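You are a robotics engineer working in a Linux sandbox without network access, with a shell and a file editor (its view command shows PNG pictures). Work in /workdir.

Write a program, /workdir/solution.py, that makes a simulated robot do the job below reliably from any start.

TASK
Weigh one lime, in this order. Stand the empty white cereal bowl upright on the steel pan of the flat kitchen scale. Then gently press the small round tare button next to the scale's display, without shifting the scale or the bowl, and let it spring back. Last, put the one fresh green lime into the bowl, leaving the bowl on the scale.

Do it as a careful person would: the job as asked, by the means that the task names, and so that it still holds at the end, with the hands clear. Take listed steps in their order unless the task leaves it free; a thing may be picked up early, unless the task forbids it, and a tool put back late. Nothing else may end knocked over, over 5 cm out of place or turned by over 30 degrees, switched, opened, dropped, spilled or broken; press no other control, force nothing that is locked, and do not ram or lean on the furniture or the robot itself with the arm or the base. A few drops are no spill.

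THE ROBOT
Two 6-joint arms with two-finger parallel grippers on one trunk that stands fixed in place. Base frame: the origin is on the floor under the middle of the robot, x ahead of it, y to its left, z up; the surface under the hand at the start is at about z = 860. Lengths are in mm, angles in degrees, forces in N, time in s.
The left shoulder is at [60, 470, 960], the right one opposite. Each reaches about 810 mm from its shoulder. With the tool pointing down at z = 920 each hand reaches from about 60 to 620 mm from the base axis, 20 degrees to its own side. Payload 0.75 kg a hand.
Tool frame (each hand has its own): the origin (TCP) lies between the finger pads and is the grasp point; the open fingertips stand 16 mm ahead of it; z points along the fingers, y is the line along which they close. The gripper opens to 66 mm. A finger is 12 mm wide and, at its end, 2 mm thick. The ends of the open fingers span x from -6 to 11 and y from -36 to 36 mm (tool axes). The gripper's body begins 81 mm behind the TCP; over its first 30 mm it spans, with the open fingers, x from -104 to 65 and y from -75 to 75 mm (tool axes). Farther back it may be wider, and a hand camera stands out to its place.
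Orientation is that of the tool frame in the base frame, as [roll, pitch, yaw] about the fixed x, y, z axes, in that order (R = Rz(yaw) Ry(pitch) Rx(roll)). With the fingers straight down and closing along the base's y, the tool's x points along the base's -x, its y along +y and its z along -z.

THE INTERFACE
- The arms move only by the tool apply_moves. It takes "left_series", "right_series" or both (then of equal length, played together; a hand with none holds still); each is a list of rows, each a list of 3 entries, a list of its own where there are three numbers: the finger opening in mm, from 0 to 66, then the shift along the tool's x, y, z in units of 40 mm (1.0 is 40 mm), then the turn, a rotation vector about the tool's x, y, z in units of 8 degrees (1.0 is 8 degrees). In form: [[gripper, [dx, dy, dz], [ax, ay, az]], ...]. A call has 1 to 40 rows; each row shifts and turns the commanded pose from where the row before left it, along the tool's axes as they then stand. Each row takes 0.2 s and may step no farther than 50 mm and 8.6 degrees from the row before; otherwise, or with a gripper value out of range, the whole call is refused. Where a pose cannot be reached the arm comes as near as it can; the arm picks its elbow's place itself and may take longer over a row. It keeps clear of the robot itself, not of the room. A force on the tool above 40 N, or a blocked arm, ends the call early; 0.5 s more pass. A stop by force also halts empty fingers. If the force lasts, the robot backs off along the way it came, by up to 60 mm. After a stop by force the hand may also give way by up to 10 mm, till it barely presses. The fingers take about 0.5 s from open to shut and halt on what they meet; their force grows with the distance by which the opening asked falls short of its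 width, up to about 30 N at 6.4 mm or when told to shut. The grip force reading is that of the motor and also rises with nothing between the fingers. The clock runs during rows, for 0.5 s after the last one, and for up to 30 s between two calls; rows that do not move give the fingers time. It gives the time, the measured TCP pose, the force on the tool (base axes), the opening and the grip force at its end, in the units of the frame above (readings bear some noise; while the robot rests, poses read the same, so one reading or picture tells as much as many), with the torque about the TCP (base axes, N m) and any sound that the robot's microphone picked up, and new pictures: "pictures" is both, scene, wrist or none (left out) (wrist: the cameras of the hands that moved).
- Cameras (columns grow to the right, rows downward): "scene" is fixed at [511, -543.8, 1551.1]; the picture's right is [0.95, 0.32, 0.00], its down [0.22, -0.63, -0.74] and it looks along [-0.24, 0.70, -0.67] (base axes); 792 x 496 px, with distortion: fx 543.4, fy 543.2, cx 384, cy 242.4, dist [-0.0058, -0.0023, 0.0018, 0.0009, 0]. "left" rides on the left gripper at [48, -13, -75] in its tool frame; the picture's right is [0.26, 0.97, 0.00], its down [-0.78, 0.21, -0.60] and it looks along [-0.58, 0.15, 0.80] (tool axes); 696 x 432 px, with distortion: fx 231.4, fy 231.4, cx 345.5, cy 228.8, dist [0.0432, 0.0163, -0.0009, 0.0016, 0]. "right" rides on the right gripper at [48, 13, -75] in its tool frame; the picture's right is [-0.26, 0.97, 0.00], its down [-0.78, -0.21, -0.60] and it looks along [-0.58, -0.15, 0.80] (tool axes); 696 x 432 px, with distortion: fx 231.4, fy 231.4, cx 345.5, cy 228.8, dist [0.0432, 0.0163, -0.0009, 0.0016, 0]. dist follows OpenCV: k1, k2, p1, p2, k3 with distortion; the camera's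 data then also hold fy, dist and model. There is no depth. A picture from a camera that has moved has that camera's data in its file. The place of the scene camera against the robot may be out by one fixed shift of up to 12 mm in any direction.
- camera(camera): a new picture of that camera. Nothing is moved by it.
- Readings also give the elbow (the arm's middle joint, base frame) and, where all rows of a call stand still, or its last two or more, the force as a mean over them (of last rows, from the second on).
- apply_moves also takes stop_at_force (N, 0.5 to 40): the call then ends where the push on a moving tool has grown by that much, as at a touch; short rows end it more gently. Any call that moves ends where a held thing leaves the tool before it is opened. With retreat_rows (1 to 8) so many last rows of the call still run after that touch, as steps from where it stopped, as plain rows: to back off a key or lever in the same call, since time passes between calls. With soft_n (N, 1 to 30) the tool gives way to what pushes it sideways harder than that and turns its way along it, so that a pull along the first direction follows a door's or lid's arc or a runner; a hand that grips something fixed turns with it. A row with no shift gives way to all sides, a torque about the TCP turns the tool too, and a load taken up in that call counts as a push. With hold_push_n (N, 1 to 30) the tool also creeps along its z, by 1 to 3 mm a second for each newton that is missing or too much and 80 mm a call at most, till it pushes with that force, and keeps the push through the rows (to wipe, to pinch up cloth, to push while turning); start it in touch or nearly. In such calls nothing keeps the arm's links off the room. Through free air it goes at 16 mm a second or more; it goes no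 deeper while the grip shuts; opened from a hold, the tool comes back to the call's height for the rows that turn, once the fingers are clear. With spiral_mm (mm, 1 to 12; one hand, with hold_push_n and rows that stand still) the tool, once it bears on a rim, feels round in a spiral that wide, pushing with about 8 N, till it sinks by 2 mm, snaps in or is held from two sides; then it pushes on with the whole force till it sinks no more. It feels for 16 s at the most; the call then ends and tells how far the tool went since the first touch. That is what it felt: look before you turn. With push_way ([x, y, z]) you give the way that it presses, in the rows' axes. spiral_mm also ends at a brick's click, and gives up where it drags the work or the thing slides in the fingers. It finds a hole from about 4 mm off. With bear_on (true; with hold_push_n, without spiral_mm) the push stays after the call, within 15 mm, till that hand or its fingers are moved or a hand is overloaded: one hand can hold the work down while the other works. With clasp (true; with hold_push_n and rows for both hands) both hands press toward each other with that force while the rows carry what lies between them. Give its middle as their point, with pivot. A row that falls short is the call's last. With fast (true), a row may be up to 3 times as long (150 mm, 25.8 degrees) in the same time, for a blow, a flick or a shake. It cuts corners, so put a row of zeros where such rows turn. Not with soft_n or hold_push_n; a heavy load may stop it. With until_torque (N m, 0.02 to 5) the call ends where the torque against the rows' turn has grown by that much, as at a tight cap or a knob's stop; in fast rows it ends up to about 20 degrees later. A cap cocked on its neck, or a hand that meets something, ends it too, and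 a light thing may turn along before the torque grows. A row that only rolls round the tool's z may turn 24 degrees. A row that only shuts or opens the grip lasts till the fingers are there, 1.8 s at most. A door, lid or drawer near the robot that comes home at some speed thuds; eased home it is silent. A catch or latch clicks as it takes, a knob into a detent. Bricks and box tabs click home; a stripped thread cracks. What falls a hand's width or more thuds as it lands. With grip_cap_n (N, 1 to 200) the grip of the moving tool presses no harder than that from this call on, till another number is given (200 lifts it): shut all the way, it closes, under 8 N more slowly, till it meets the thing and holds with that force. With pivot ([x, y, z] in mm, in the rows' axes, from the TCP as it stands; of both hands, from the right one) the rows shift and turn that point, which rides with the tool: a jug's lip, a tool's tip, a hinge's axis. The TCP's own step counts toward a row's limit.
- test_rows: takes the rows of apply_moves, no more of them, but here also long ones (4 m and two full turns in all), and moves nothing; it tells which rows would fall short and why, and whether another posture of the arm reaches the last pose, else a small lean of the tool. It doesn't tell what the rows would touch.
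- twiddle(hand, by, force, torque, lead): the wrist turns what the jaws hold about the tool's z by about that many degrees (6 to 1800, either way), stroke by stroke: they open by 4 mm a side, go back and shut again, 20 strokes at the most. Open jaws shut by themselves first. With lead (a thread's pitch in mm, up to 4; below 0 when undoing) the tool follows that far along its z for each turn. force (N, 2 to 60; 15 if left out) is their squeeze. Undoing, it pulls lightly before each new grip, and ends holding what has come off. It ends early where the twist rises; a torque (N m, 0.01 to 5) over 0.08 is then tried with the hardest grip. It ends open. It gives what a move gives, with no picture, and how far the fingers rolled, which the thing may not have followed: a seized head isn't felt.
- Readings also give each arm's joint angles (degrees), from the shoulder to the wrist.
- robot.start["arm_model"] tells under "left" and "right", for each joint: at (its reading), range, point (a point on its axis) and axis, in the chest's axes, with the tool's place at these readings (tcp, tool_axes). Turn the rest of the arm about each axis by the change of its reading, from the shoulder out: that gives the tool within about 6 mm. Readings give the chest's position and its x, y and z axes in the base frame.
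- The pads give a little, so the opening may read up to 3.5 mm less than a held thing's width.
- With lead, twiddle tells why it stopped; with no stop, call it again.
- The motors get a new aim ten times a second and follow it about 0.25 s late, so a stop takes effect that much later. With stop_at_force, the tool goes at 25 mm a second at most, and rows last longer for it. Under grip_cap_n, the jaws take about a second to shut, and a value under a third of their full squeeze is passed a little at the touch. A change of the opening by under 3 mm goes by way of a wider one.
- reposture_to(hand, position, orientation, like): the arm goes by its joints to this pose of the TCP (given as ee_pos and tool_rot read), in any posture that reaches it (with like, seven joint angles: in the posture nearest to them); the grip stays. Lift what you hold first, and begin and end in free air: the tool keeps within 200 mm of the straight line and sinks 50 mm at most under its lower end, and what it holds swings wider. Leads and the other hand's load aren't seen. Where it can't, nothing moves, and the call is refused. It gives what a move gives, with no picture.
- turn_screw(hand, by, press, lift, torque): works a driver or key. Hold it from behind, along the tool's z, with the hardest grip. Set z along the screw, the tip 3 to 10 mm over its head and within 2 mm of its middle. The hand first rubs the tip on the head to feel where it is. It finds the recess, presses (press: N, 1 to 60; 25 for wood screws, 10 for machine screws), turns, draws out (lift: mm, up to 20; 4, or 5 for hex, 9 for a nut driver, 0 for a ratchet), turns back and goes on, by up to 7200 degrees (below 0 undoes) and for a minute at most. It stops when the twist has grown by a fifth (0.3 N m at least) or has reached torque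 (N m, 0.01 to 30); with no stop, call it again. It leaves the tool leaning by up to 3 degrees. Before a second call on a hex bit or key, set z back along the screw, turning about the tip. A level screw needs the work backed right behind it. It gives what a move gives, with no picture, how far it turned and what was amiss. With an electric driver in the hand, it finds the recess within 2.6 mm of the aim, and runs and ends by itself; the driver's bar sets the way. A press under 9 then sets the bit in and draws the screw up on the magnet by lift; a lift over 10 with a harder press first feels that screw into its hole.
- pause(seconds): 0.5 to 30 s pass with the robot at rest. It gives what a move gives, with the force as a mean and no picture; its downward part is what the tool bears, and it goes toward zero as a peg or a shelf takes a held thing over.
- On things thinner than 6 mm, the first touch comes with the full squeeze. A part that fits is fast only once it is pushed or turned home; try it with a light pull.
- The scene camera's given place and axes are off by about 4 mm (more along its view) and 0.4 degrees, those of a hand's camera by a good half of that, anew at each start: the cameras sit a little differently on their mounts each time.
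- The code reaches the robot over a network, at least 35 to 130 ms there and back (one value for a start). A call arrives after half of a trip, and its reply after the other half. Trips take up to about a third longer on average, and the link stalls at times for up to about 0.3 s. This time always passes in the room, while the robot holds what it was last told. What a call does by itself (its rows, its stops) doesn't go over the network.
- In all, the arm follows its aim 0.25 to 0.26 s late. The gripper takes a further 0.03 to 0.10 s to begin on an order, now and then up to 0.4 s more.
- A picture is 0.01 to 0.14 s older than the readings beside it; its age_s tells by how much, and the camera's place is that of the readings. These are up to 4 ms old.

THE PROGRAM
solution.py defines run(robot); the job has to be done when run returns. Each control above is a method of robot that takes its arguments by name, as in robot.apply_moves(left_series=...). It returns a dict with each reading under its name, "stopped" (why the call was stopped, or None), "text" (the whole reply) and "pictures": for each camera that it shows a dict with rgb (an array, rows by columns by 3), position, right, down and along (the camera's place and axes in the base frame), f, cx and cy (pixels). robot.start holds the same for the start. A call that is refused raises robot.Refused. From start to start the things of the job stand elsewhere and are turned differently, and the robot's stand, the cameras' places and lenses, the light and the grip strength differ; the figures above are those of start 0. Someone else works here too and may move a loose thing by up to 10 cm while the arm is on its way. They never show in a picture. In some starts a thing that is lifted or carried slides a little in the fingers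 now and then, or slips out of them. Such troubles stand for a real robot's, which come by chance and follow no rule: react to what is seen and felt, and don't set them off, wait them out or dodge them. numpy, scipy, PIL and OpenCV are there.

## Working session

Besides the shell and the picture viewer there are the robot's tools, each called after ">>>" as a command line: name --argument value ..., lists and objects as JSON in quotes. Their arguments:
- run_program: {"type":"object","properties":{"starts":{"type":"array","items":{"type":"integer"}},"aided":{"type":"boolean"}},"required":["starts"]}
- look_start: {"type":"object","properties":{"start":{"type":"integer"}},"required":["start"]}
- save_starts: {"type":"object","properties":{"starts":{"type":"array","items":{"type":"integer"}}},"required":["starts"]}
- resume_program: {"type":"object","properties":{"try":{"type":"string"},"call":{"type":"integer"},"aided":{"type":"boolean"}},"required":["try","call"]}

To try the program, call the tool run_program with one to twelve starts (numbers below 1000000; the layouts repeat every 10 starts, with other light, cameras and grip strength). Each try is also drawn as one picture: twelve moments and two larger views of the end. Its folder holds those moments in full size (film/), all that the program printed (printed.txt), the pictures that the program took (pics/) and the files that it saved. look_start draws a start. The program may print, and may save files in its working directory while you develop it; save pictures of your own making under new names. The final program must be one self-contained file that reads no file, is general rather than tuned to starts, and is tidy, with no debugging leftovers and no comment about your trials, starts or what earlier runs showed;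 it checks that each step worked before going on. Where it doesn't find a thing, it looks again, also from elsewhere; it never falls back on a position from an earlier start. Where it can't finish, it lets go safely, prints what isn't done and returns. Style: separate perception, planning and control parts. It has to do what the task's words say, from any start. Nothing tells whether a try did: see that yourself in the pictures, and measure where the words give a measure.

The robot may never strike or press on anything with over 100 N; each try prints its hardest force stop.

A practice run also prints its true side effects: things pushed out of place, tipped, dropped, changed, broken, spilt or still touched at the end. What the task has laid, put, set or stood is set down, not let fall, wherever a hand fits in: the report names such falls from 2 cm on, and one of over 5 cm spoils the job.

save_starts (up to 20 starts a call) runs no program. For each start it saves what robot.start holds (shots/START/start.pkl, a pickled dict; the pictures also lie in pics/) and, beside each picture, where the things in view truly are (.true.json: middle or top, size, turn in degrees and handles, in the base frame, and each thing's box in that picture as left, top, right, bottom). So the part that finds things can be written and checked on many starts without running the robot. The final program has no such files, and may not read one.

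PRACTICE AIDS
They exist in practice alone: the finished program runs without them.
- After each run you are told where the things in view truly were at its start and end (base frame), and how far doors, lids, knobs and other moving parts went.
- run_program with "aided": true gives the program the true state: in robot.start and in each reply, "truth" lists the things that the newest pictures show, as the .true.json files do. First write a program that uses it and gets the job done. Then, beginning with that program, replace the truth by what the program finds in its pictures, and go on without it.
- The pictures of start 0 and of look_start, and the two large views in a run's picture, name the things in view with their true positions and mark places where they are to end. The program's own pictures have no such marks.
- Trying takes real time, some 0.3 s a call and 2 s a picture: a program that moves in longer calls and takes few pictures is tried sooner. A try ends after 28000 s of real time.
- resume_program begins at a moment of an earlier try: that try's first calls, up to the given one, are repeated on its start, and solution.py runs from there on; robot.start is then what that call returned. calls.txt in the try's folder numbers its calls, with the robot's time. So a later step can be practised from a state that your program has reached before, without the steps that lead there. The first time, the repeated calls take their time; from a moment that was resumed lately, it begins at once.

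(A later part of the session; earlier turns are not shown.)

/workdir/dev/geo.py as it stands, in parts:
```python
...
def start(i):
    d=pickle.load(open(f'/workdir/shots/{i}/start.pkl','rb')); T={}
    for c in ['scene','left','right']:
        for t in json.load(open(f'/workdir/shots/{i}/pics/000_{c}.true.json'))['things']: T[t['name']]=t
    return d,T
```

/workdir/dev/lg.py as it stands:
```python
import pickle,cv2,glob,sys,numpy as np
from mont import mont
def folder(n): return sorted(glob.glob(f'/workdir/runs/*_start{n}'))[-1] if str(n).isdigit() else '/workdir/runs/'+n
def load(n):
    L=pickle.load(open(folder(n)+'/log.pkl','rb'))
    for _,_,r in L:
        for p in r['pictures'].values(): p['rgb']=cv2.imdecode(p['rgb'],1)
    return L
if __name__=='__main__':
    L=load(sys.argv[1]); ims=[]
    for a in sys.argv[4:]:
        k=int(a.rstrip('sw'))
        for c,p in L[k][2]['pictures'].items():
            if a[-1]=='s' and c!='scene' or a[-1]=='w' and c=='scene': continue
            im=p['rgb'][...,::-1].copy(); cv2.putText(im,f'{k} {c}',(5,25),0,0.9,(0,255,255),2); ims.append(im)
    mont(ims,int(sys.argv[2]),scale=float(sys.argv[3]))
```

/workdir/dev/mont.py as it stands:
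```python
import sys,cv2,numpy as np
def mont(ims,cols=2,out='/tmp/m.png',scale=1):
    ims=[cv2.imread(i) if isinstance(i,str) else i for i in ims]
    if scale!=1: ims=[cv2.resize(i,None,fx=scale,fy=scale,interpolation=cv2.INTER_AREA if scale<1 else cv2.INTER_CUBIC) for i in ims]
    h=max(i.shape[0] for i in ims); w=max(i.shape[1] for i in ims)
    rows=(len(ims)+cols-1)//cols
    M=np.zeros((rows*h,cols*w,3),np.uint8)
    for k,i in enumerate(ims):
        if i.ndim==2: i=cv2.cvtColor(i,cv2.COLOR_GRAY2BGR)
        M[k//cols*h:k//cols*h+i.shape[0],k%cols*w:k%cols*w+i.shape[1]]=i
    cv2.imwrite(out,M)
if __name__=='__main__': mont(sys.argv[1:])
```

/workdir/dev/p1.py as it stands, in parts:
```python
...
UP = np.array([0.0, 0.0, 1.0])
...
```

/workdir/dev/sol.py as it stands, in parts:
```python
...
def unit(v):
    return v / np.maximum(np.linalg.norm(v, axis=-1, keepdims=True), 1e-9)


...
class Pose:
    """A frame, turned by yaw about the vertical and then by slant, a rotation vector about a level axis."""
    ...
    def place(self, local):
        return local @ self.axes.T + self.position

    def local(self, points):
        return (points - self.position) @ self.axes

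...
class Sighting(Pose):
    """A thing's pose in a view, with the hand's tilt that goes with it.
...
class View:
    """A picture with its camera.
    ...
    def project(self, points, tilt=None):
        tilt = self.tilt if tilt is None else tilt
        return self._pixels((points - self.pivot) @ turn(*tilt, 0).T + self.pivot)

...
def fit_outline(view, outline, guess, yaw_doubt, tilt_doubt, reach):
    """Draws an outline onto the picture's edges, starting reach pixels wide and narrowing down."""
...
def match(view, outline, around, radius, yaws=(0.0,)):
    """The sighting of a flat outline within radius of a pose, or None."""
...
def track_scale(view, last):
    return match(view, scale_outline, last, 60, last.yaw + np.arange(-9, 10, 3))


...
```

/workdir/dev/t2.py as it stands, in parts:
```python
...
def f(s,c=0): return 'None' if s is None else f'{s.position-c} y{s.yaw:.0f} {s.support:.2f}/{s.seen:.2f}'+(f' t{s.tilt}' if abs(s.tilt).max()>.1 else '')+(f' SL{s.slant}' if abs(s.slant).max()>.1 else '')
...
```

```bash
        for arm in self.arms.values():
            if arm.holding:
                arm.put_back()
            arm.taken_from = None
            arm.park()

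    # Looking

    def scene_view(self):
        return View(self.robot.camera(camera="scene")["pictures"]["scene"])

    def views(self):
        """The scene camera's view, then those of each hand from several places."""
        yield self.scene_view()
        for arm in self.arms.values():
            for pose in lookout_poses(arm.side):
                yield arm.look(pose)
            arm.park()
        yield self.scene_view()

    def survey(self):
        """Finds the things anew; the lime need not be found until its turn has come."""
        scale = bowl = lime = None
        for view in self.views():
            if not (scale and bowl):
                new_scale, new_bowl = find_scale_and_bowl(view, scale or self.scale)
                scale, bowl = new_scale or scale, new_bowl or bowl
            if scale and bowl:
                lime = find_lime(view, scale, bowl)
                if lime or not self.tared:
                    break
        else:
            raise Setback("the " + ("lime" if scale and bowl else "bowl" if scale else "scale") + " was not found")
        self.scale, self.bowl, self.lime = scale, bowl, lime
        self.clear_hands()

    def as_felt_by(self, arm, thing):
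        """A surveyed thing in the frame of an arm's readings."""
        return thing.shifted(self.offsets[arm.side])

    def sight(self, arm, pose, track, last):
        """Looks for a thing from a pose, and from two more above it if need be."""
        for shift in ((0, 0, 0), (25, 0, -45), (-15, 20, -70)):
            sighting = track(arm.look(pose.shifted(pose.axes @ shift)), last)
            if sighting:
                return sighting
        raise Setback(f"the {arm.side} hand's camera lost sight of its goal")

    def close_in(self, arm, track, sighting, plan, distances):
        """Nears a thing in stages with a look at each, and starts over where it has moved.

        Gives the last sighting and the pose planned for it.
        """
        stage = 0
        for _ in range(3 * len(distances)):
            pose = plan(sighting)
            if pose is None:
                raise Setback(f"the goal is out of the {arm.side} arm's reach")
            if stage == len(distances):
                return sighting, pose
            last, sighting = sighting, self.sight(arm, pose.backed(distances[stage]), track, sighting)
            if track is not track_lime:
                arm.learn_tilt(sighting)
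            if gap(sighting.position, last.position) < (15 if stage else 35):
                stage += 1
            elif stage:
                arm.withdraw()
                stage = 0
        raise Setback("the goal did not hold still")

    def scale_tracker(self, arm):
        bowl = self.as_felt_by(arm, self.bowl).place(BOWL_SURFACE)
        return lambda view, last: track_scale(view.without(bowl), last)

    def note_offset(self, arm, scale):
        offset = scale.position - self.scale.position
        if np.linalg.norm(offset) > 45:
            raise Setback("the scale was moved")
        self.offsets[arm.side] = offset

    # The steps

    def stand_bowl(self):
        arm = self.arms[best_side((self.bowl.position, 0), (self.scale.place(PAN_CENTRE), 0))]
        scale, _ = self.close_in(arm, self.scale_tracker(arm), self.as_felt_by(arm, self.scale),
                                 lambda scale: plan_bowl_on_pan(arm, scale), (150,))
        self.note_offset(arm, scale)
        arm.grip = 60.0
        bowl, grip = self.close_in(arm, track_bowl, self.as_felt_by(arm, self.bowl),
                                   lambda bowl: plan_rim_grip(arm, bowl), (140, 85, 50))
        arm.settle(grip)
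        arm.grasp(3.0, 20.0)
        self.tared = self.tared and lies_in(self.lime, self.bowl)
        goal = plan_bowl_on_pan(arm, scale)
        height = carry_height(bowl.position, scale.place(PAN_CENTRE), self.lime) + self.offsets[arm.side][2]
        arm.move(*(pose.shifted((height - pose.position[2]) * UP) for pose in (grip, goal)), step=15.0)
        arm.set_down(goal)

    def press_tare(self):
        arm = self.arms[best_side((self.scale.place(BUTTON_TOP), 0))]
        track = self.scale_tracker(arm)

        def plan(scale):
            return plan_press(arm, scale, self.bowl.shifted(scale.position - self.scale.position))

        scale, _ = self.close_in(arm, track, self.as_felt_by(arm, self.scale), plan, (130,))
        self.note_offset(arm, scale)
        arm.grip = 0.0
        scale, press = self.close_in(arm, track, scale, plan, (60, 28))

        def clicked():
            return "click" in str(arm.reply.get("heard"))

        arm.settle(press.shifted(8 * UP), tolerance=1.5)
        arm.touch_down(step=2.0, depth=24.0, give=7.0, until=clicked)
        heard = clicked()
        if heard:
            arm.sink(1.5)
        arm.withdraw(press.position[2] + 75)
        for _ in range(3):
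            view = arm.look(rest=10)
            scale = track(view, scale) or scale
            zero = reads_zero(view, scale)
            if zero:
                break
        self.tared = heard if zero is None else zero
        if not self.tared:
            raise Setback("the display did not go to zero")

    def put_lime(self):
        arm = self.arms[best_side((self.lime.position, 80), (self.bowl.position, 0))]
        scale, bowl, lime = (self.as_felt_by(arm, thing) for thing in (self.scale, self.bowl, self.lime))
        _, grip = self.close_in(arm, track_lime, lime, lambda lime: plan_lime_grip(arm, lime, scale, bowl),
                                (130, 75, 45))
        arm.settle(grip)
        arm.grasp(35.0, 62.0)
        arm.withdraw()
        seen, release = self.close_in(arm, track_bowl, bowl, lambda bowl: plan_lime_release(arm, bowl), (130, 85, 45))
        if not stands_on_pan(seen, scale, 45):
            raise Setback("the bowl was moved off the pan")
        arm.settle(release, tolerance=3.5)
        arm.release(arm.opening + 11)

    def finish(self):
        """Leaves the hands empty and clear, and tells what is not done."""
        for _ in range(3):
            try:
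                self.clear_hands()
                break
            except (Setback, self.robot.Refused) as trouble:
                print(f"Setback: {trouble}.")
        if self.steps_done < len(STEPS):
            print("Not done: " + "; ".join(STEPS[self.steps_done:]) + ".")
        else:
            print("Done: the bowl is on the scale, tared, with the lime in it.")


def run(robot):
    job = Job(robot)
    job.work()
    job.finish()
EOF
cat > t2.py <<'EOF'
from sol import *; from geo import start,rpy; import time,sys,types
np.set_printoptions(suppress=True,precision=1,linewidth=200)
def hand(r,h,tilt=(0,0),doubt=4.):
    return types.SimpleNamespace(side=h,reading=HandPose.from_axes(np.array(r[h+'_ee_pos'],float),rpy(r[h+'_tool_rot']),0),opening=r[h+'_gripper_width'],tilt=np.array(tilt,float),doubt=doubt)
def wv(r,h,**k): return View(r['pictures'][h],hand(r,h,**k))
def f(s,c=0): return 'None' if s is None else f'{s.position-c} y{s.yaw:.0f} {s.support:.2f}/{s.seen:.2f}'+(f' t{s.tilt}' if abs(s.tilt).max()>.1 else '')+(f' SL{s.slant}' if abs(s.slant).max()>.1 else '')
if __name__=='__main__':
  for n in range(20):
    d,T=start(n); v=View(d['pictures']['scene']); t=time.time()
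    c=np.array(T['kitchen scale']['centre'])+[0,0,9]; b=np.array(T['cereal bowl']['centre'])+[0,0,34]; l=T['lime']
    s,bw=find_scale_and_bowl(v,None); t1=time.time()-t
    o=''
    for h in ['scene','left','right']:
        w=v if h=='scene' else wv(d,h)
        x=find_lime(w,s,bw)
        if x: x.yaw=wrapped(x.yaw-l['yaw'],180)
        o+=f' | {h[0]} '+f(x,l['centre'])
    print(n,f'{t1:.1f}s',f(s,c),'|',f(bw,b),'\n     lime',o)
EOF
python3 t2.py
```

```text
0 2.4s [-3.9 12.4  0.1] y0 0.98/1.00 | [-2.5 18.   0. ] y-0 0.87/1.00 
     lime  | s [-4.8  9.1  0.5] y-22 0.90/1.00 | l [-12.4  45.6  -0.4] y-27 0.88/0.40 | r [  7.3 -20.6   0.3] y-6 1.00/0.55
1 2.4s [-12.4   5.6   0.1] y1 0.94/1.00 | [-12.9   9.9  -0. ] y0 0.93/1.00 
     lime  | s [-15.3   1.9   0.5] y-23 0.72/1.00 | l None | r [-8.8 22.7 -3.4] y2 1.00/1.00
2 2.4s [-2.  -6.4  0.1] y0 1.00/1.00 | [-2.9 -3.7  0.1] y-0 1.00/1.00 
     lime  | s [-0.5 -9.6  0.5] y10 0.80/1.00 | l [-12.6  18.3   0.5] y-69 0.96/0.40 | r None
3 3.4s [ 8.7 -8.4 -0. ] y-0 0.78/1.00 | [10.3 -9.2  0. ] y-0 0.90/1.00 
     lime  | s [ 7.7 -7.5  0.5] y11 0.90/1.00 | l [17.7  1.5 -0.6] y11 1.00/0.63 | r [-17.4  12.3   6.5] y-4 1.00/1.00
4 2.7s [-10.8  -3.    0.1] y0 0.95/1.00 | [-13.5  -1.5   0. ] y-0 0.78/1.00 
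     lime  | s [-10.6  -4.6   0.5] y12 1.00/1.00 | l None | r None
5 2.2s [1.2 2.3 0.1] y-0 0.96/1.00 | [-1.3  3.6  0. ] y-0 0.84/0.85 
     lime  | s [-1.   1.6  0.5] y-12 0.93/1.00 | l None | r [ 8.5  4.  -0.8] y1 1.00/0.67
6 3.0s [ 4.  -9.2  0. ] y1 0.93/1.00 | [  1.9 -10.2   0. ] y-0 0.98/1.00 
     lime  | s [  4.3 -11.5   0.5] y-16 0.95/1.00 | l [-27.2  21.3  -0.5] y21 0.87/0.78 | r [-21.8  -7.8  -0. ] y14 1.00/0.52
7 2.8s [-7.1  4.6  0. ] y1 0.88/1.00 | [-8.3  7.4  0. ] y-0 0.89/1.00 
     lime  | s [-4.2 -2.1  0.5] y6 1.00/1.00 | l None | r [10.   2.2  4. ] y-7 0.97/1.00
8 3.0s [-0.1  6.1  0. ] y0 0.94/1.00 | [-1.5  6.6  0. ] y-0 0.97/1.00 
     lime  | s [-1.2  2.9  0.5] y-20 0.80/1.00 | l None | r [-26.1 -13.3   2.2] y1 1.00/1.00
9 3.3s [-3.3 -3.9  0. ] y0 0.99/1.00 | [-5.1 -2.7  0. ] y-0 0.97/0.92 
     lime  | s [-3.9 -3.7  0.5] y-5 0.97/1.00 | l [-5.   5.7  2.6] y3 1.00/1.00 | r [-7.9 -2.6  2. ] y-7 1.00/1.00
10 3.1s [-7.3  1.3  0. ] y1 0.76/1.00 | [-5.6  8.8  0. ] y-0 0.93/1.00 
     lime  | s [-6.9 -1.9  0.5] y-26 0.80/1.00 | l None | r [  5.4 -23.2   3.4] y20 1.00/1.00
11 2.9s [-1.9  4.1  0. ] y-0 0.99/1.00 | [-3.2  4.5  0. ] y-0 0.96/0.86 
     lime  | s [-4.   6.8  0.5] y3 0.98/1.00 | l None | r [-11.5  23.2  -2. ] y2 1.00/1.00
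12 3.1s [ 2.  14.9  0. ] y0 0.98/1.00 | [ 3.1 16.6  0. ] y-0 0.98/1.00 
     lime  | s [0.7 9.6 0.5] y-21 1.00/1.00 | l None | r [-45.9  16.5   0.3] y38 0.81/0.43
13 3.8s [-3.8 15.7  0.1] y0 0.83/1.00 | [-5.  22.9  0. ] y-0 0.85/1.00 
     lime  | s [-7.4 16.5  0.5] y-18 0.72/1.00 | l [14.2 -1.3  0.1] y5 1.00/0.55 | r [-13.5   7.6   2.6] y4 1.00/1.00
14 3.4s [-8.4  9.7  0. ] y1 0.92/1.00 | [-9.6 15.6  0. ] y-0 0.85/1.00 
     lime  | s [-8.3  3.2  0.5] y-21 0.70/1.00 | l None | r None
15 3.3s [-10.4  -6.9   0.1] y-0 0.97/1.00 | [-10.3  -4.7   0. ] y-0 0.84/1.00 
     lime  | s [-13.6  -6.9   0.5] y-15 0.98/1.00 | l None | r [6.5 0.8 0.5] y4 1.00/0.65
16 3.4s [-2.2 18.4  0. ] y1 0.75/1.00 | [-0.3 26.9  0. ] y-0 0.84/1.00 
     lime  | s [-2.4 12.4  0.5] y-23 0.88/1.00 | l None | r [-21.1  -6.5  -2.2] y6 1.00/1.00
17 3.4s [-1.4 23.6  0. ] y0 0.82/1.00 | [ 0.3 29.   0. ] y-0 0.90/1.00 
     lime  | s [-0.6 17.4  0.5] y7 1.00/1.00 | l None | r [ 6.2  2.5 -0.1] y16 0.85/1.00
18 3.8s [-5.5 -7.1  0. ] y-0 0.86/1.00 | [-6.6 -5.4  0. ] y-0 0.71/1.00 
     lime  | s [-8.1 -6.2  0.5] y21 1.00/1.00 | l None | r [-22.8 -14.2   0.3] y-4 1.00/1.00
19 4.1s [-1.2 -1.1  0. ] y0 0.84/1.00 | [-1.7 -0.8  0. ] y-0 0.98/1.00 
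     lime  | s [-2.3 -2.7  0.5] y-4 0.87/1.00 | l None | r [-5.5  0.9  2.9] y-7 1.00/1.00
```

```bash
cd /workdir/dev; cat > t3.py <<'EOF'
import sol; from t2 import *; import pickle
from lg import load
# scale facing-edge calibration on scene + wrist pictures
W=[]
for n in [1,3,5]:
  d,T=start(n); L=pickle.load(open(f'../runs/003_start{n}/log.pkl','rb'))
  c=np.array(T['kitchen scale']['centre'])+[0,0,9]
  for e in L:
    r=e['reply']; h=e['side']
    if h in r['pictures']: W.append((wv(r,h),c))
L=load('004_start3'); c=np.array([530,30,878.])
for k in (29,31,33,45):
    r=dict(L[k-1 if k<45 else k][2]); r['pictures']=L[k][2]['pictures']; W.append((wv(r,'right'),c))
S=[]
for n in range(20):
    d,T=start(n); S.append((View(d['pictures']['scene']),np.array(T['kitchen scale']['centre'])+[0,0,9]))
    S[-1][0].height_doubt=8
W0=[track_scale(v,Pose(c)) for v,c in W]; S0=[track_scale(v,Pose(c)) for v,c in S]
print('missed',[i for i,s in enumerate(W0) if s is None],len(W))
for th in (0,2,4,6,8,11,14,16):
    sol.PLATE_THICKNESS=th
    a=[fit_outline(v,scale_outline,s,10,4,6) for (v,c),s in zip(W,W0) if s]
    b=[fit_outline(v,scale_outline,s,10,.01,6) for (v,c),s in zip(S,S0) if s]
    print(th,'wrist %.3f min %.2f'%(np.mean([x.support for x in a]),min(x.support for x in a)),'scene %.3f min %.2f'%(np.mean([x.support for x in b]),min(x.support for x in b)),'z',np.mean([x.position[2] for x in b]).round(1),[ (x.tilt.round(1).tolist(),round(x.support,2)) for x in a[-4:]])
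EOF
python3 t3.py
```

```text
missed [] 64
0 wrist 0.799 min 0.16 scene 0.977 min 0.83 z 885.5 [([1.4, -0.7], np.float64(0.75)), ([2.3, -1.2], np.float64(0.98)), ([2.4, -0.2], np.float64(0.94)), ([2.3, -0.6], np.float64(0.97))]
2 wrist 0.804 min 0.22 scene 0.981 min 0.95 z 884.3 [([1.8, -0.7], np.float64(0.76)), ([2.6, 0.1], np.float64(0.99)), ([2.5, 0.4], np.float64(0.95)), ([2.7, 0.4], np.float64(0.96))]
4 wrist 0.799 min 0.30 scene 0.949 min 0.81 z 883.4 [([1.9, -0.8], np.float64(0.75)), ([2.8, 0.9], np.float64(0.98)), ([2.4, 1.5], np.float64(0.95)), ([2.9, 0.9], np.float64(0.95))]
6 wrist 0.788 min 0.30 scene 0.918 min 0.75 z 882.6 [([0.3, -0.8], np.float64(0.45)), ([1.0, -1.9], np.float64(0.92)), ([0.9, -0.9], np.float64(0.86)), ([0.8, -1.5], np.float64(0.9))]
8 wrist 0.753 min 0.26 scene 0.904 min 0.74 z 881.8 [([-0.1, -1.4], np.float64(0.45)), ([0.9, -2.8], np.float64(0.89)), ([-0.1, -2.4], np.float64(0.82)), ([0.3, -2.5], np.float64(0.89))]
11 wrist 0.702 min 0.25 scene 0.842 min 0.73 z 881.9 [([-0.8, -2.3], np.float64(0.46)), ([0.5, -4.6], np.float64(0.84)), ([-0.3, -4.7], np.float64(0.77)), ([0.1, -4.0], np.float64(0.84))]
14 wrist 0.680 min 0.27 scene 0.825 min 0.72 z 881.6 [([-1.4, -2.8], np.float64(0.49)), ([0.5, -5.9], np.float64(0.81)), ([3.4, -0.6], np.float64(0.72)), ([0.0, -5.3], np.float64(0.82))]
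16 wrist 0.661 min 0.25 scene 0.824 min 0.72 z 881.2 [([-1.6, -1.7], np.float64(0.47)), ([-0.5, -0.1], np.float64(0.58)), ([3.5, -0.6], np.float64(0.71)), ([-0.9, -0.4], np.float64(0.57))]
```

```bash
cd /workdir/dev; cat >> t2.py <<'EOF'
def draw(v,o,s,im=None,col=(0,0,255)):
    im=(v.rgb[...,::-1]*255*(0.6+0.4*v.free[...,None])).astype(np.uint8).copy() if im is None else im
    if s is not None:
      for u in v.project(s.place(o(s.local(v.eye))[0]),s.tilt): cv2.circle(im,tuple(np.clip(u*8,-1e5,1e5).astype(int)),7,col,-1,cv2.LINE_AA,3)
    return im
EOF
sed -i '/^for th in/,$d' t3.py; cat >> t3.py <<'EOF'
from mont import mont
sol.PLATE_THICKNESS=2
a=[fit_outline(v,scale_outline,s,10,4,6) for (v,c),s in zip(W,W0)]
for i,(s,x) in enumerate(zip(W0,a)):
    if x.support<0.72: print(i,f(s,W[i][1]),'->',f(x,W[i][1]))
o=np.argsort([x.support for x in a])[:6]; print(o)
mont([draw(W[i][0],scale_outline,W0[i]) for i in o],2)
EOF
python3 t3.py
```

```text
missed [] 64
2 [0.5 7.6 1.1] y2 0.98/0.79 t[-2.3  2.7] -> [-0.8  1.6  3.4] y1 0.56/0.79 t[0.7 1.8]
5 [-1.2  5.5  0.4] y2 0.96/0.81 t[-2.1  2.6] -> [1.2 4.5 0.6] y1 0.71/0.81 t[-1.7  2.9]
6 [-2.6  4.6  0.3] y1 0.97/0.70 t[-2.3  2.6] -> [-9.   0.6  1. ] y2 0.71/0.68 t[ 0.3 -0.6]
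7 [2.7 9.4 1.4] y2 0.99/0.63 t[-2.4  2.6] -> [4.4 8.3 2.1] y2 0.53/0.62 t[-1.3  2.3]
8 [0.  4.7 0.6] y1 0.99/0.48 t[-2.4  2.6] -> [-0.1 -0.6  0.8] y-2 0.52/0.48 t[-1.4  0.4]
10 [-9.2  9.1  1.4] y2 0.97/0.65 t[3.8 0.5] -> [-8.7  2.8  1.9] y-1 0.47/0.72 t[ 1.4 -0.3]
11 [-6.6  6.5  2.2] y1 0.94/0.69 t[ 3.7 -0.1] -> [-6.6 -1.6  3.5] y-0 0.51/0.70 t[ 2.2 -0.5]
12 [-3.5  3.9  2.5] y1 0.98/0.66 t[ 3.6 -0.6] -> [-3.6 -3.3  4. ] y-1 0.51/0.69 t[ 1.3 -1.2]
13 [-6.   7.7  1.4] y1 0.96/0.63 t[ 3.6 -0.1] -> [-5.4 -1.3  2.1] y-1 0.51/0.64 t[ 2.2 -0.4]
14 [-3.5  2.5  4.5] y1 0.98/0.85 t[ 3.5 -0.3] -> [-4.  -6.   7.4] y1 0.63/0.85 t[4.9 0.7]
15 [-2.4  3.7  4.4] y1 0.99/0.90 t[ 3.4 -0.7] -> [0.7 4.3 7.7] y-0 0.51/0.91 t[-1.9  0.8]
30 [-9.3  2.8  1.1] y2 0.97/0.66 t[3.  1.7] -> [-9.6  0.3  2. ] y2 0.68/0.67 t[3.3 1.9]
40 [-0.5 -0.7  1.2] y-1 0.98/0.79 t[-3.2  3. ] -> [ 10.1 -12.8  -0.4] y-7 0.22/0.76 t[1.2 1.6]
41 [1.  0.9 1.7] y-0 0.97/0.89 t[-3.2  2.9] -> [-5.4  2.   3. ] y3 0.31/0.87 t[-1.7 -1. ]
42 [3.1 4.2 2.7] y1 0.99/0.81 t[-3.5  2.9] -> [0.6 1.9 6.4] y-0 0.24/0.80 t[0.5 0. ]
44 [2.8 0.9 3.1] y0 0.99/0.61 t[-3.4  3. ] -> [-1.4  3.8  6.3] y3 0.48/0.61 t[-1.6  0.1]
45 [2.7 4.4 2.3] y0 0.97/0.83 t[-3.1  2.8] -> [2.6 1.6 3.4] y-1 0.25/0.82 t[-0.1  0.2]
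47 [5.4 8.7 3.8] y2 0.85/0.72 t[-3.3  2.7] -> [3.6 8.1 3.4] y3 0.50/0.65 t[-0.1 -0.6]
48 [3.1 3.3 1.9] y0 1.00/0.60 t[-3.4  2.9] -> [ 1.  -0.5  1.2] y1 0.36/0.59 t[1. 0.]
49 [3.1 3.4 2.7] y0 0.99/0.50 t[-3.7  2.9] -> [1.7 1.5 0.9] y2 0.44/0.42 t[ 0.2 -1.3]
[40 42 45 41 48 49]
```

View /tmp/m.png

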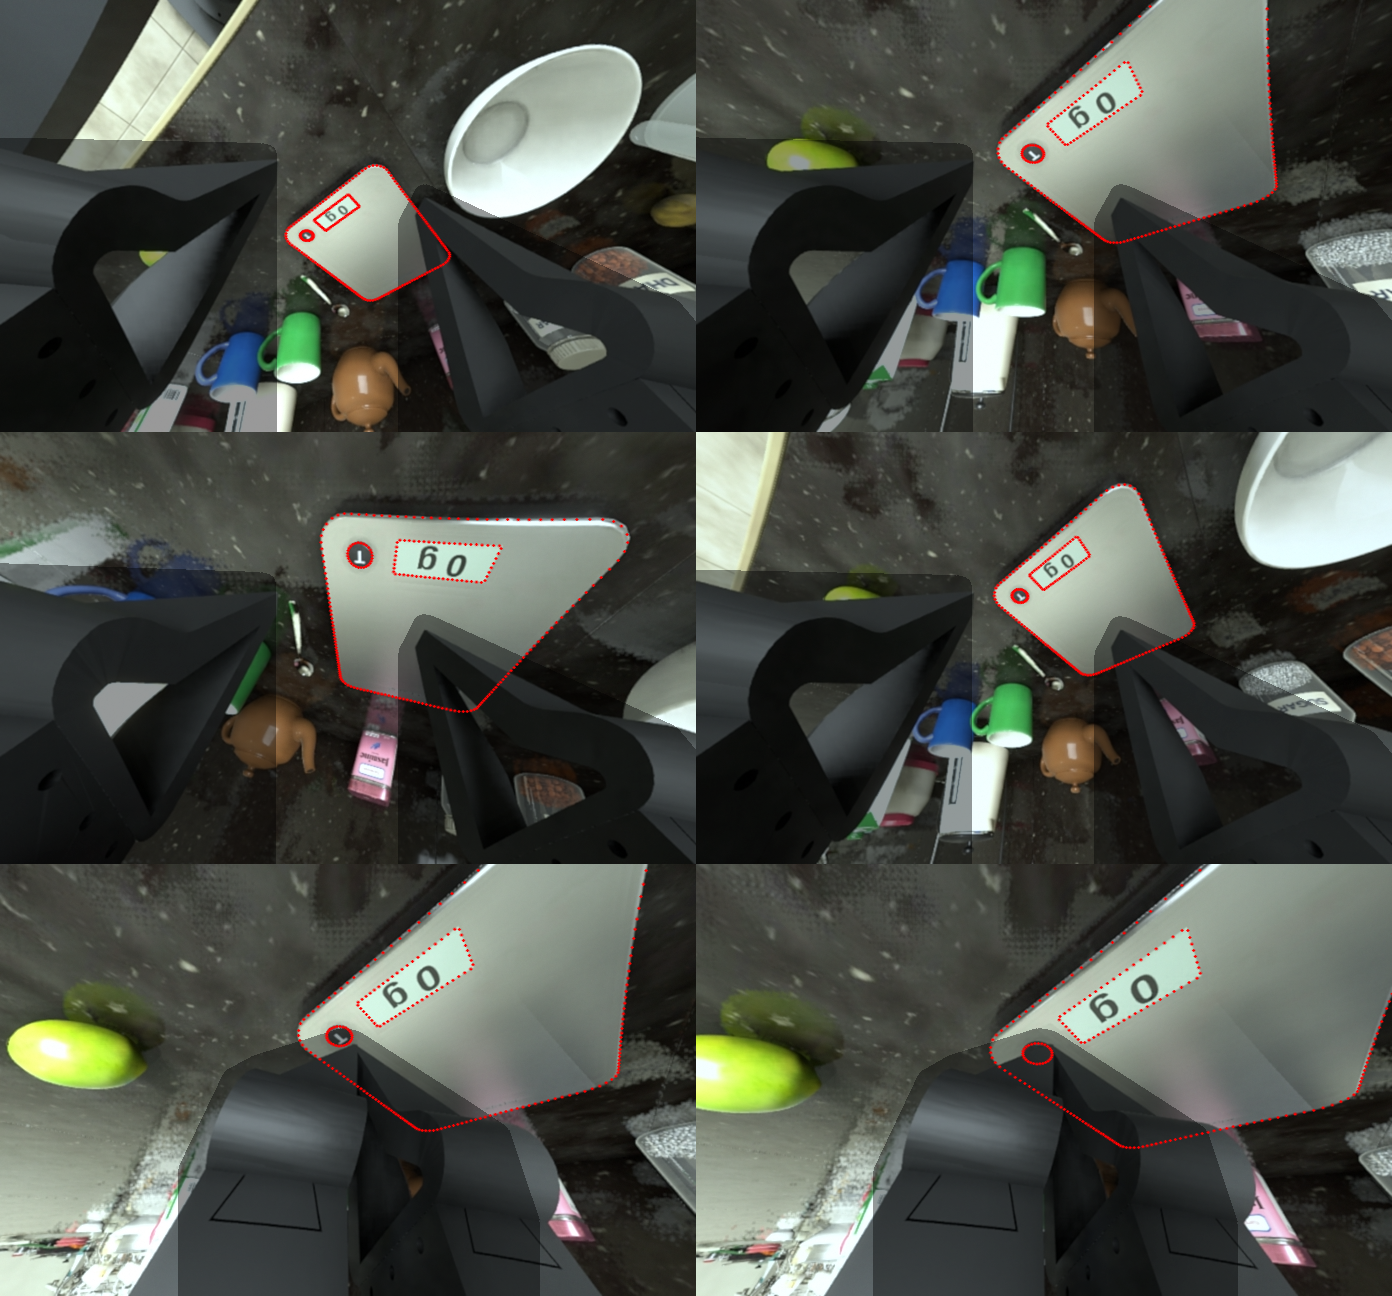

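```bash
cd /workdir/dev; sed -i '/^from mont import mont/,$d' t3.py; cat >> t3.py <<'EOF'
for (v,c),s in zip(W,W0): v.tilt=s.tilt
for th in (0,1,2,3,4,6):
    sol.PLATE_THICKNESS=th
    a=[fit_outline(v,scale_outline,s,10,4,6) for (v,c),s in zip(W,W0) if s]
    T=np.array([x.tilt for x in a[:60]]).reshape(6,10,2)
    print(th,'wrist %.3f min %.2f'%(np.mean([x.support for x in a]),min(x.support for x in a)),'tilt sd %.2f'%T.std(1).mean(),[ x.tilt.round(1).tolist() for x in a[-4:]])
# rim variants
B=[]
for n in range(20):
    d,T=start(n); v=S[n][0]; b=np.array(T['cereal bowl']['centre'])+[0,0,34]
    sol.PLATE_THICKNESS=2
    s=fit_outline(v,scale_outline,S0[n],10,.01,6); off=s.position-S[n][1]
    B.append((v,b+off))
L=load('004_start3'); Wb=[]
for k,b in ((3,(490,230,928)),(5,(490,230,928)),(7,(490,230,928)),(10,(490,230,928)),(26,(567,26,946)),(29,(567,26,946)),(58,(567,26,950)),(60,(567,26,950)),(62,(567,26,950)),(64,(558,16,950))):
    r=dict(L[k-1 if L[k][0]=='camera' else k][2]); r['pictures']=L[k][2]['pictures']; h='left' if k<28 else 'right'
    Wb.append((wv(r,h,tilt=(1,-1.5) if k<28 else (2,-.7),doubt=1.5),np.array(b,float)))
def torus(R,tube,lim):
    def o(eye):
        out=np.cross(BOWL_RIM[1],UP); t=BOWL_RIM[1]; c=out*(R-tube)-tube*UP
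        d=unit(eye-c); n=unit(np.cross(t,d))
        near=np.sum(d*out,1)>lim*d[:,2]
        n=n*np.where(near,np.sign(n[:,2]),np.sign(np.sum(n*out,1)))[:,None]
        return c+tube*n,t
    return o
for name,o in [('flat',bowl_outline)]+[((R,tb,lim),torus(R,tb,lim)) for R in (75,75.5) for tb in (1.5,2.5) for lim in (0.3,0.6,9)]:
    g=[match(v,o,Pose(b),30) or Sighting(b*0) for v,b in B]; e=np.array([x.position-b for x,(v,b) in zip(g,B) if x.support])
    w=[match(v,o,Pose(b),30) or Sighting(b*0) for v,b in Wb]
    print(name,'scene %.3f min %.2f'%(np.mean([x.support for x in g]),min(x.support for x in g)),'err',e.mean(0),e.std(0),'wrist',' '.join('%.2f'%x.support for x in w),np.array([x.position[2] for x in w]))
EOF
python3 t3.py
```

```text
missed [] 64
0 wrist 0.971 min 0.75 tilt sd 0.34 [[1.7, -0.6], [2.4, -0.9], [2.3, -0.2], [2.4, -0.5]]
1 wrist 0.970 min 0.75 tilt sd 0.28 [[1.9, -0.6], [2.6, -0.3], [2.5, 0.3], [2.6, -0.0]]
2 wrist 0.975 min 0.76 tilt sd 0.26 [[2.0, -0.6], [2.7, 0.3], [2.6, 1.0], [2.7, 0.5]]
3 wrist 0.973 min 0.75 tilt sd 0.27 [[2.1, -0.5], [2.8, 0.8], [2.6, 1.8], [2.8, 0.8]]
4 wrist 0.971 min 0.75 tilt sd 0.30 [[2.1, -0.8], [2.9, 1.1], [2.5, 2.3], [3.0, 1.0]]
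6 wrist 0.961 min 0.75 tilt sd 0.41 [[2.1, -1.4], [3.3, 0.4], [3.3, -0.3], [3.4, -0.1]]
flat scene 0.974 min 0.91 err [ 0.2 -0.8  2.3] [1.1 3.8 2.5] wrist 0.92 0.87 0.90 0.83 0.93 0.86 0.73 1.00 0.00 0.99 [929.  928.3 929.5 928.2 951.2 944.6 951.8 953.9   0.  957.3]
(75, 1.5, 0.3) scene 0.939 min 0.84 err [-0.2 -1.1  1.6] [1.3 2.3 2. ] wrist 0.89 0.84 0.89 0.97 1.00 0.93 0.73 1.00 0.00 0.99 [928.8 928.6 928.4 928.5 950.3 945.3 951.9 954.3   0.  957.2]
(75, 1.5, 0.6) scene 0.964 min 0.81 err [-0.5 -1.1  1.5] [1.3 1.9 2. ] wrist 0.91 0.86 0.88 0.96 0.91 0.92 0.73 1.00 0.00 0.99 [929.4 929.2 930.1 928.5 947.7 945.3 951.9 954.3   0.  957.2]
(75, 1.5, 9) scene 0.929 min 0.68 err [-0.9  0.   0.7] [1.1 1.3 1.5] wrist 0.91 0.86 0.88 0.87 0.93 0.90 0.73 1.00 0.00 0.99 [929.4 929.2 930.2 929.6 950.5 944.7 951.9 954.3   0.  957.2]
(75, 2.5, 0.3) scene 0.888 min 0.76 err [-0.3 -2.2  2.8] [1.2 2.2 1.8] wrist 0.80 0.92 0.98 0.94 0.95 0.92 0.73 0.98 0.00 1.00 [929.2 926.6 926.1 928.2 948.4 945.3 952.6 955.5   0.  957.9]
(75, 2.5, 0.6) scene 0.935 min 0.78 err [-0.5 -2.1  2.5] [1.3 2.1 2.1] wrist 0.91 0.86 0.84 0.91 0.90 0.92 0.73 0.98 0.00 1.00 [930.4 930.3 930.  927.7 949.  945.3 952.6 955.5   0.  957.9]
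(75, 2.5, 9) scene 0.936 min 0.72 err [-1.2  0.9  0.7] [1.2 1.4 1.4] wrist 0.91 0.86 0.87 0.87 0.95 0.85 0.73 0.98 0.00 1.00 [930.4 930.3 931.1 930.6 951.5 943.6 952.6 955.5   0.  957.9]
(75.5, 1.5, 0.3) scene 0.947 min 0.88 err [-0.5 -0.4 -0.3] [1.6 2.8 2.9] wrist 0.89 0.85 0.89 0.94 1.00 0.93 0.73 1.00 0.00 0.99 [927.8 927.8 926.6 928.4 949.7 944.9 950.9 953.5   0.  956.4]
(75.5, 1.5, 0.6) scene 0.976 min 0.91 err [-1.1 -0.6 -0.8] [1.7 2.4 2.9] wrist 0.92 0.86 0.86 0.93 0.91 0.92 0.73 1.00 0.00 0.99 [928.3 928.4 929.5 928.4 947.  944.7 950.9 953.5   0.  956.4]
(75.5, 1.5, 9) scene 0.935 min 0.73 err [-1.7  1.1 -1.8] [1.4 1.9 2. ] wrist 0.92 0.86 0.88 0.87 0.94 0.87 0.73 1.00 0.00 0.99 [928.3 928.4 929.5 929.2 949.8 943.8 950.9 953.5   0.  956.4]
(75.5, 2.5, 0.3) scene 0.909 min 0.78 err [-1.  -0.9  0.2] [1.4 1.4 2.4] wrist 0.80 0.92 0.98 0.93 0.93 0.92 0.73 0.98 0.00 1.00 [928.1 925.8 925.4 927.5 947.9 944.8 951.6 954.7   0.  957. ]
(75.5, 2.5, 0.6) scene 0.934 min 0.82 err [-1.3 -0.8 -0.2] [1.6 1.2 2.6] wrist 0.91 0.86 0.86 0.91 0.89 0.92 0.73 0.98 0.00 1.00 [929.3 929.3 929.1 927.3 948.4 945.  951.6 954.7   0.  957. ]
(75.5, 2.5, 9) scene 0.947 min 0.76 err [-1.9  1.9 -1.8] [1.5 2.5 1.8] wrist 0.91 0.86 0.86 0.87 0.95 0.82 0.73 0.98 0.00 1.00 [929.3 929.3 929.1 930.3 950.8 944.6 951.6 954.7   0.  957. ]
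```

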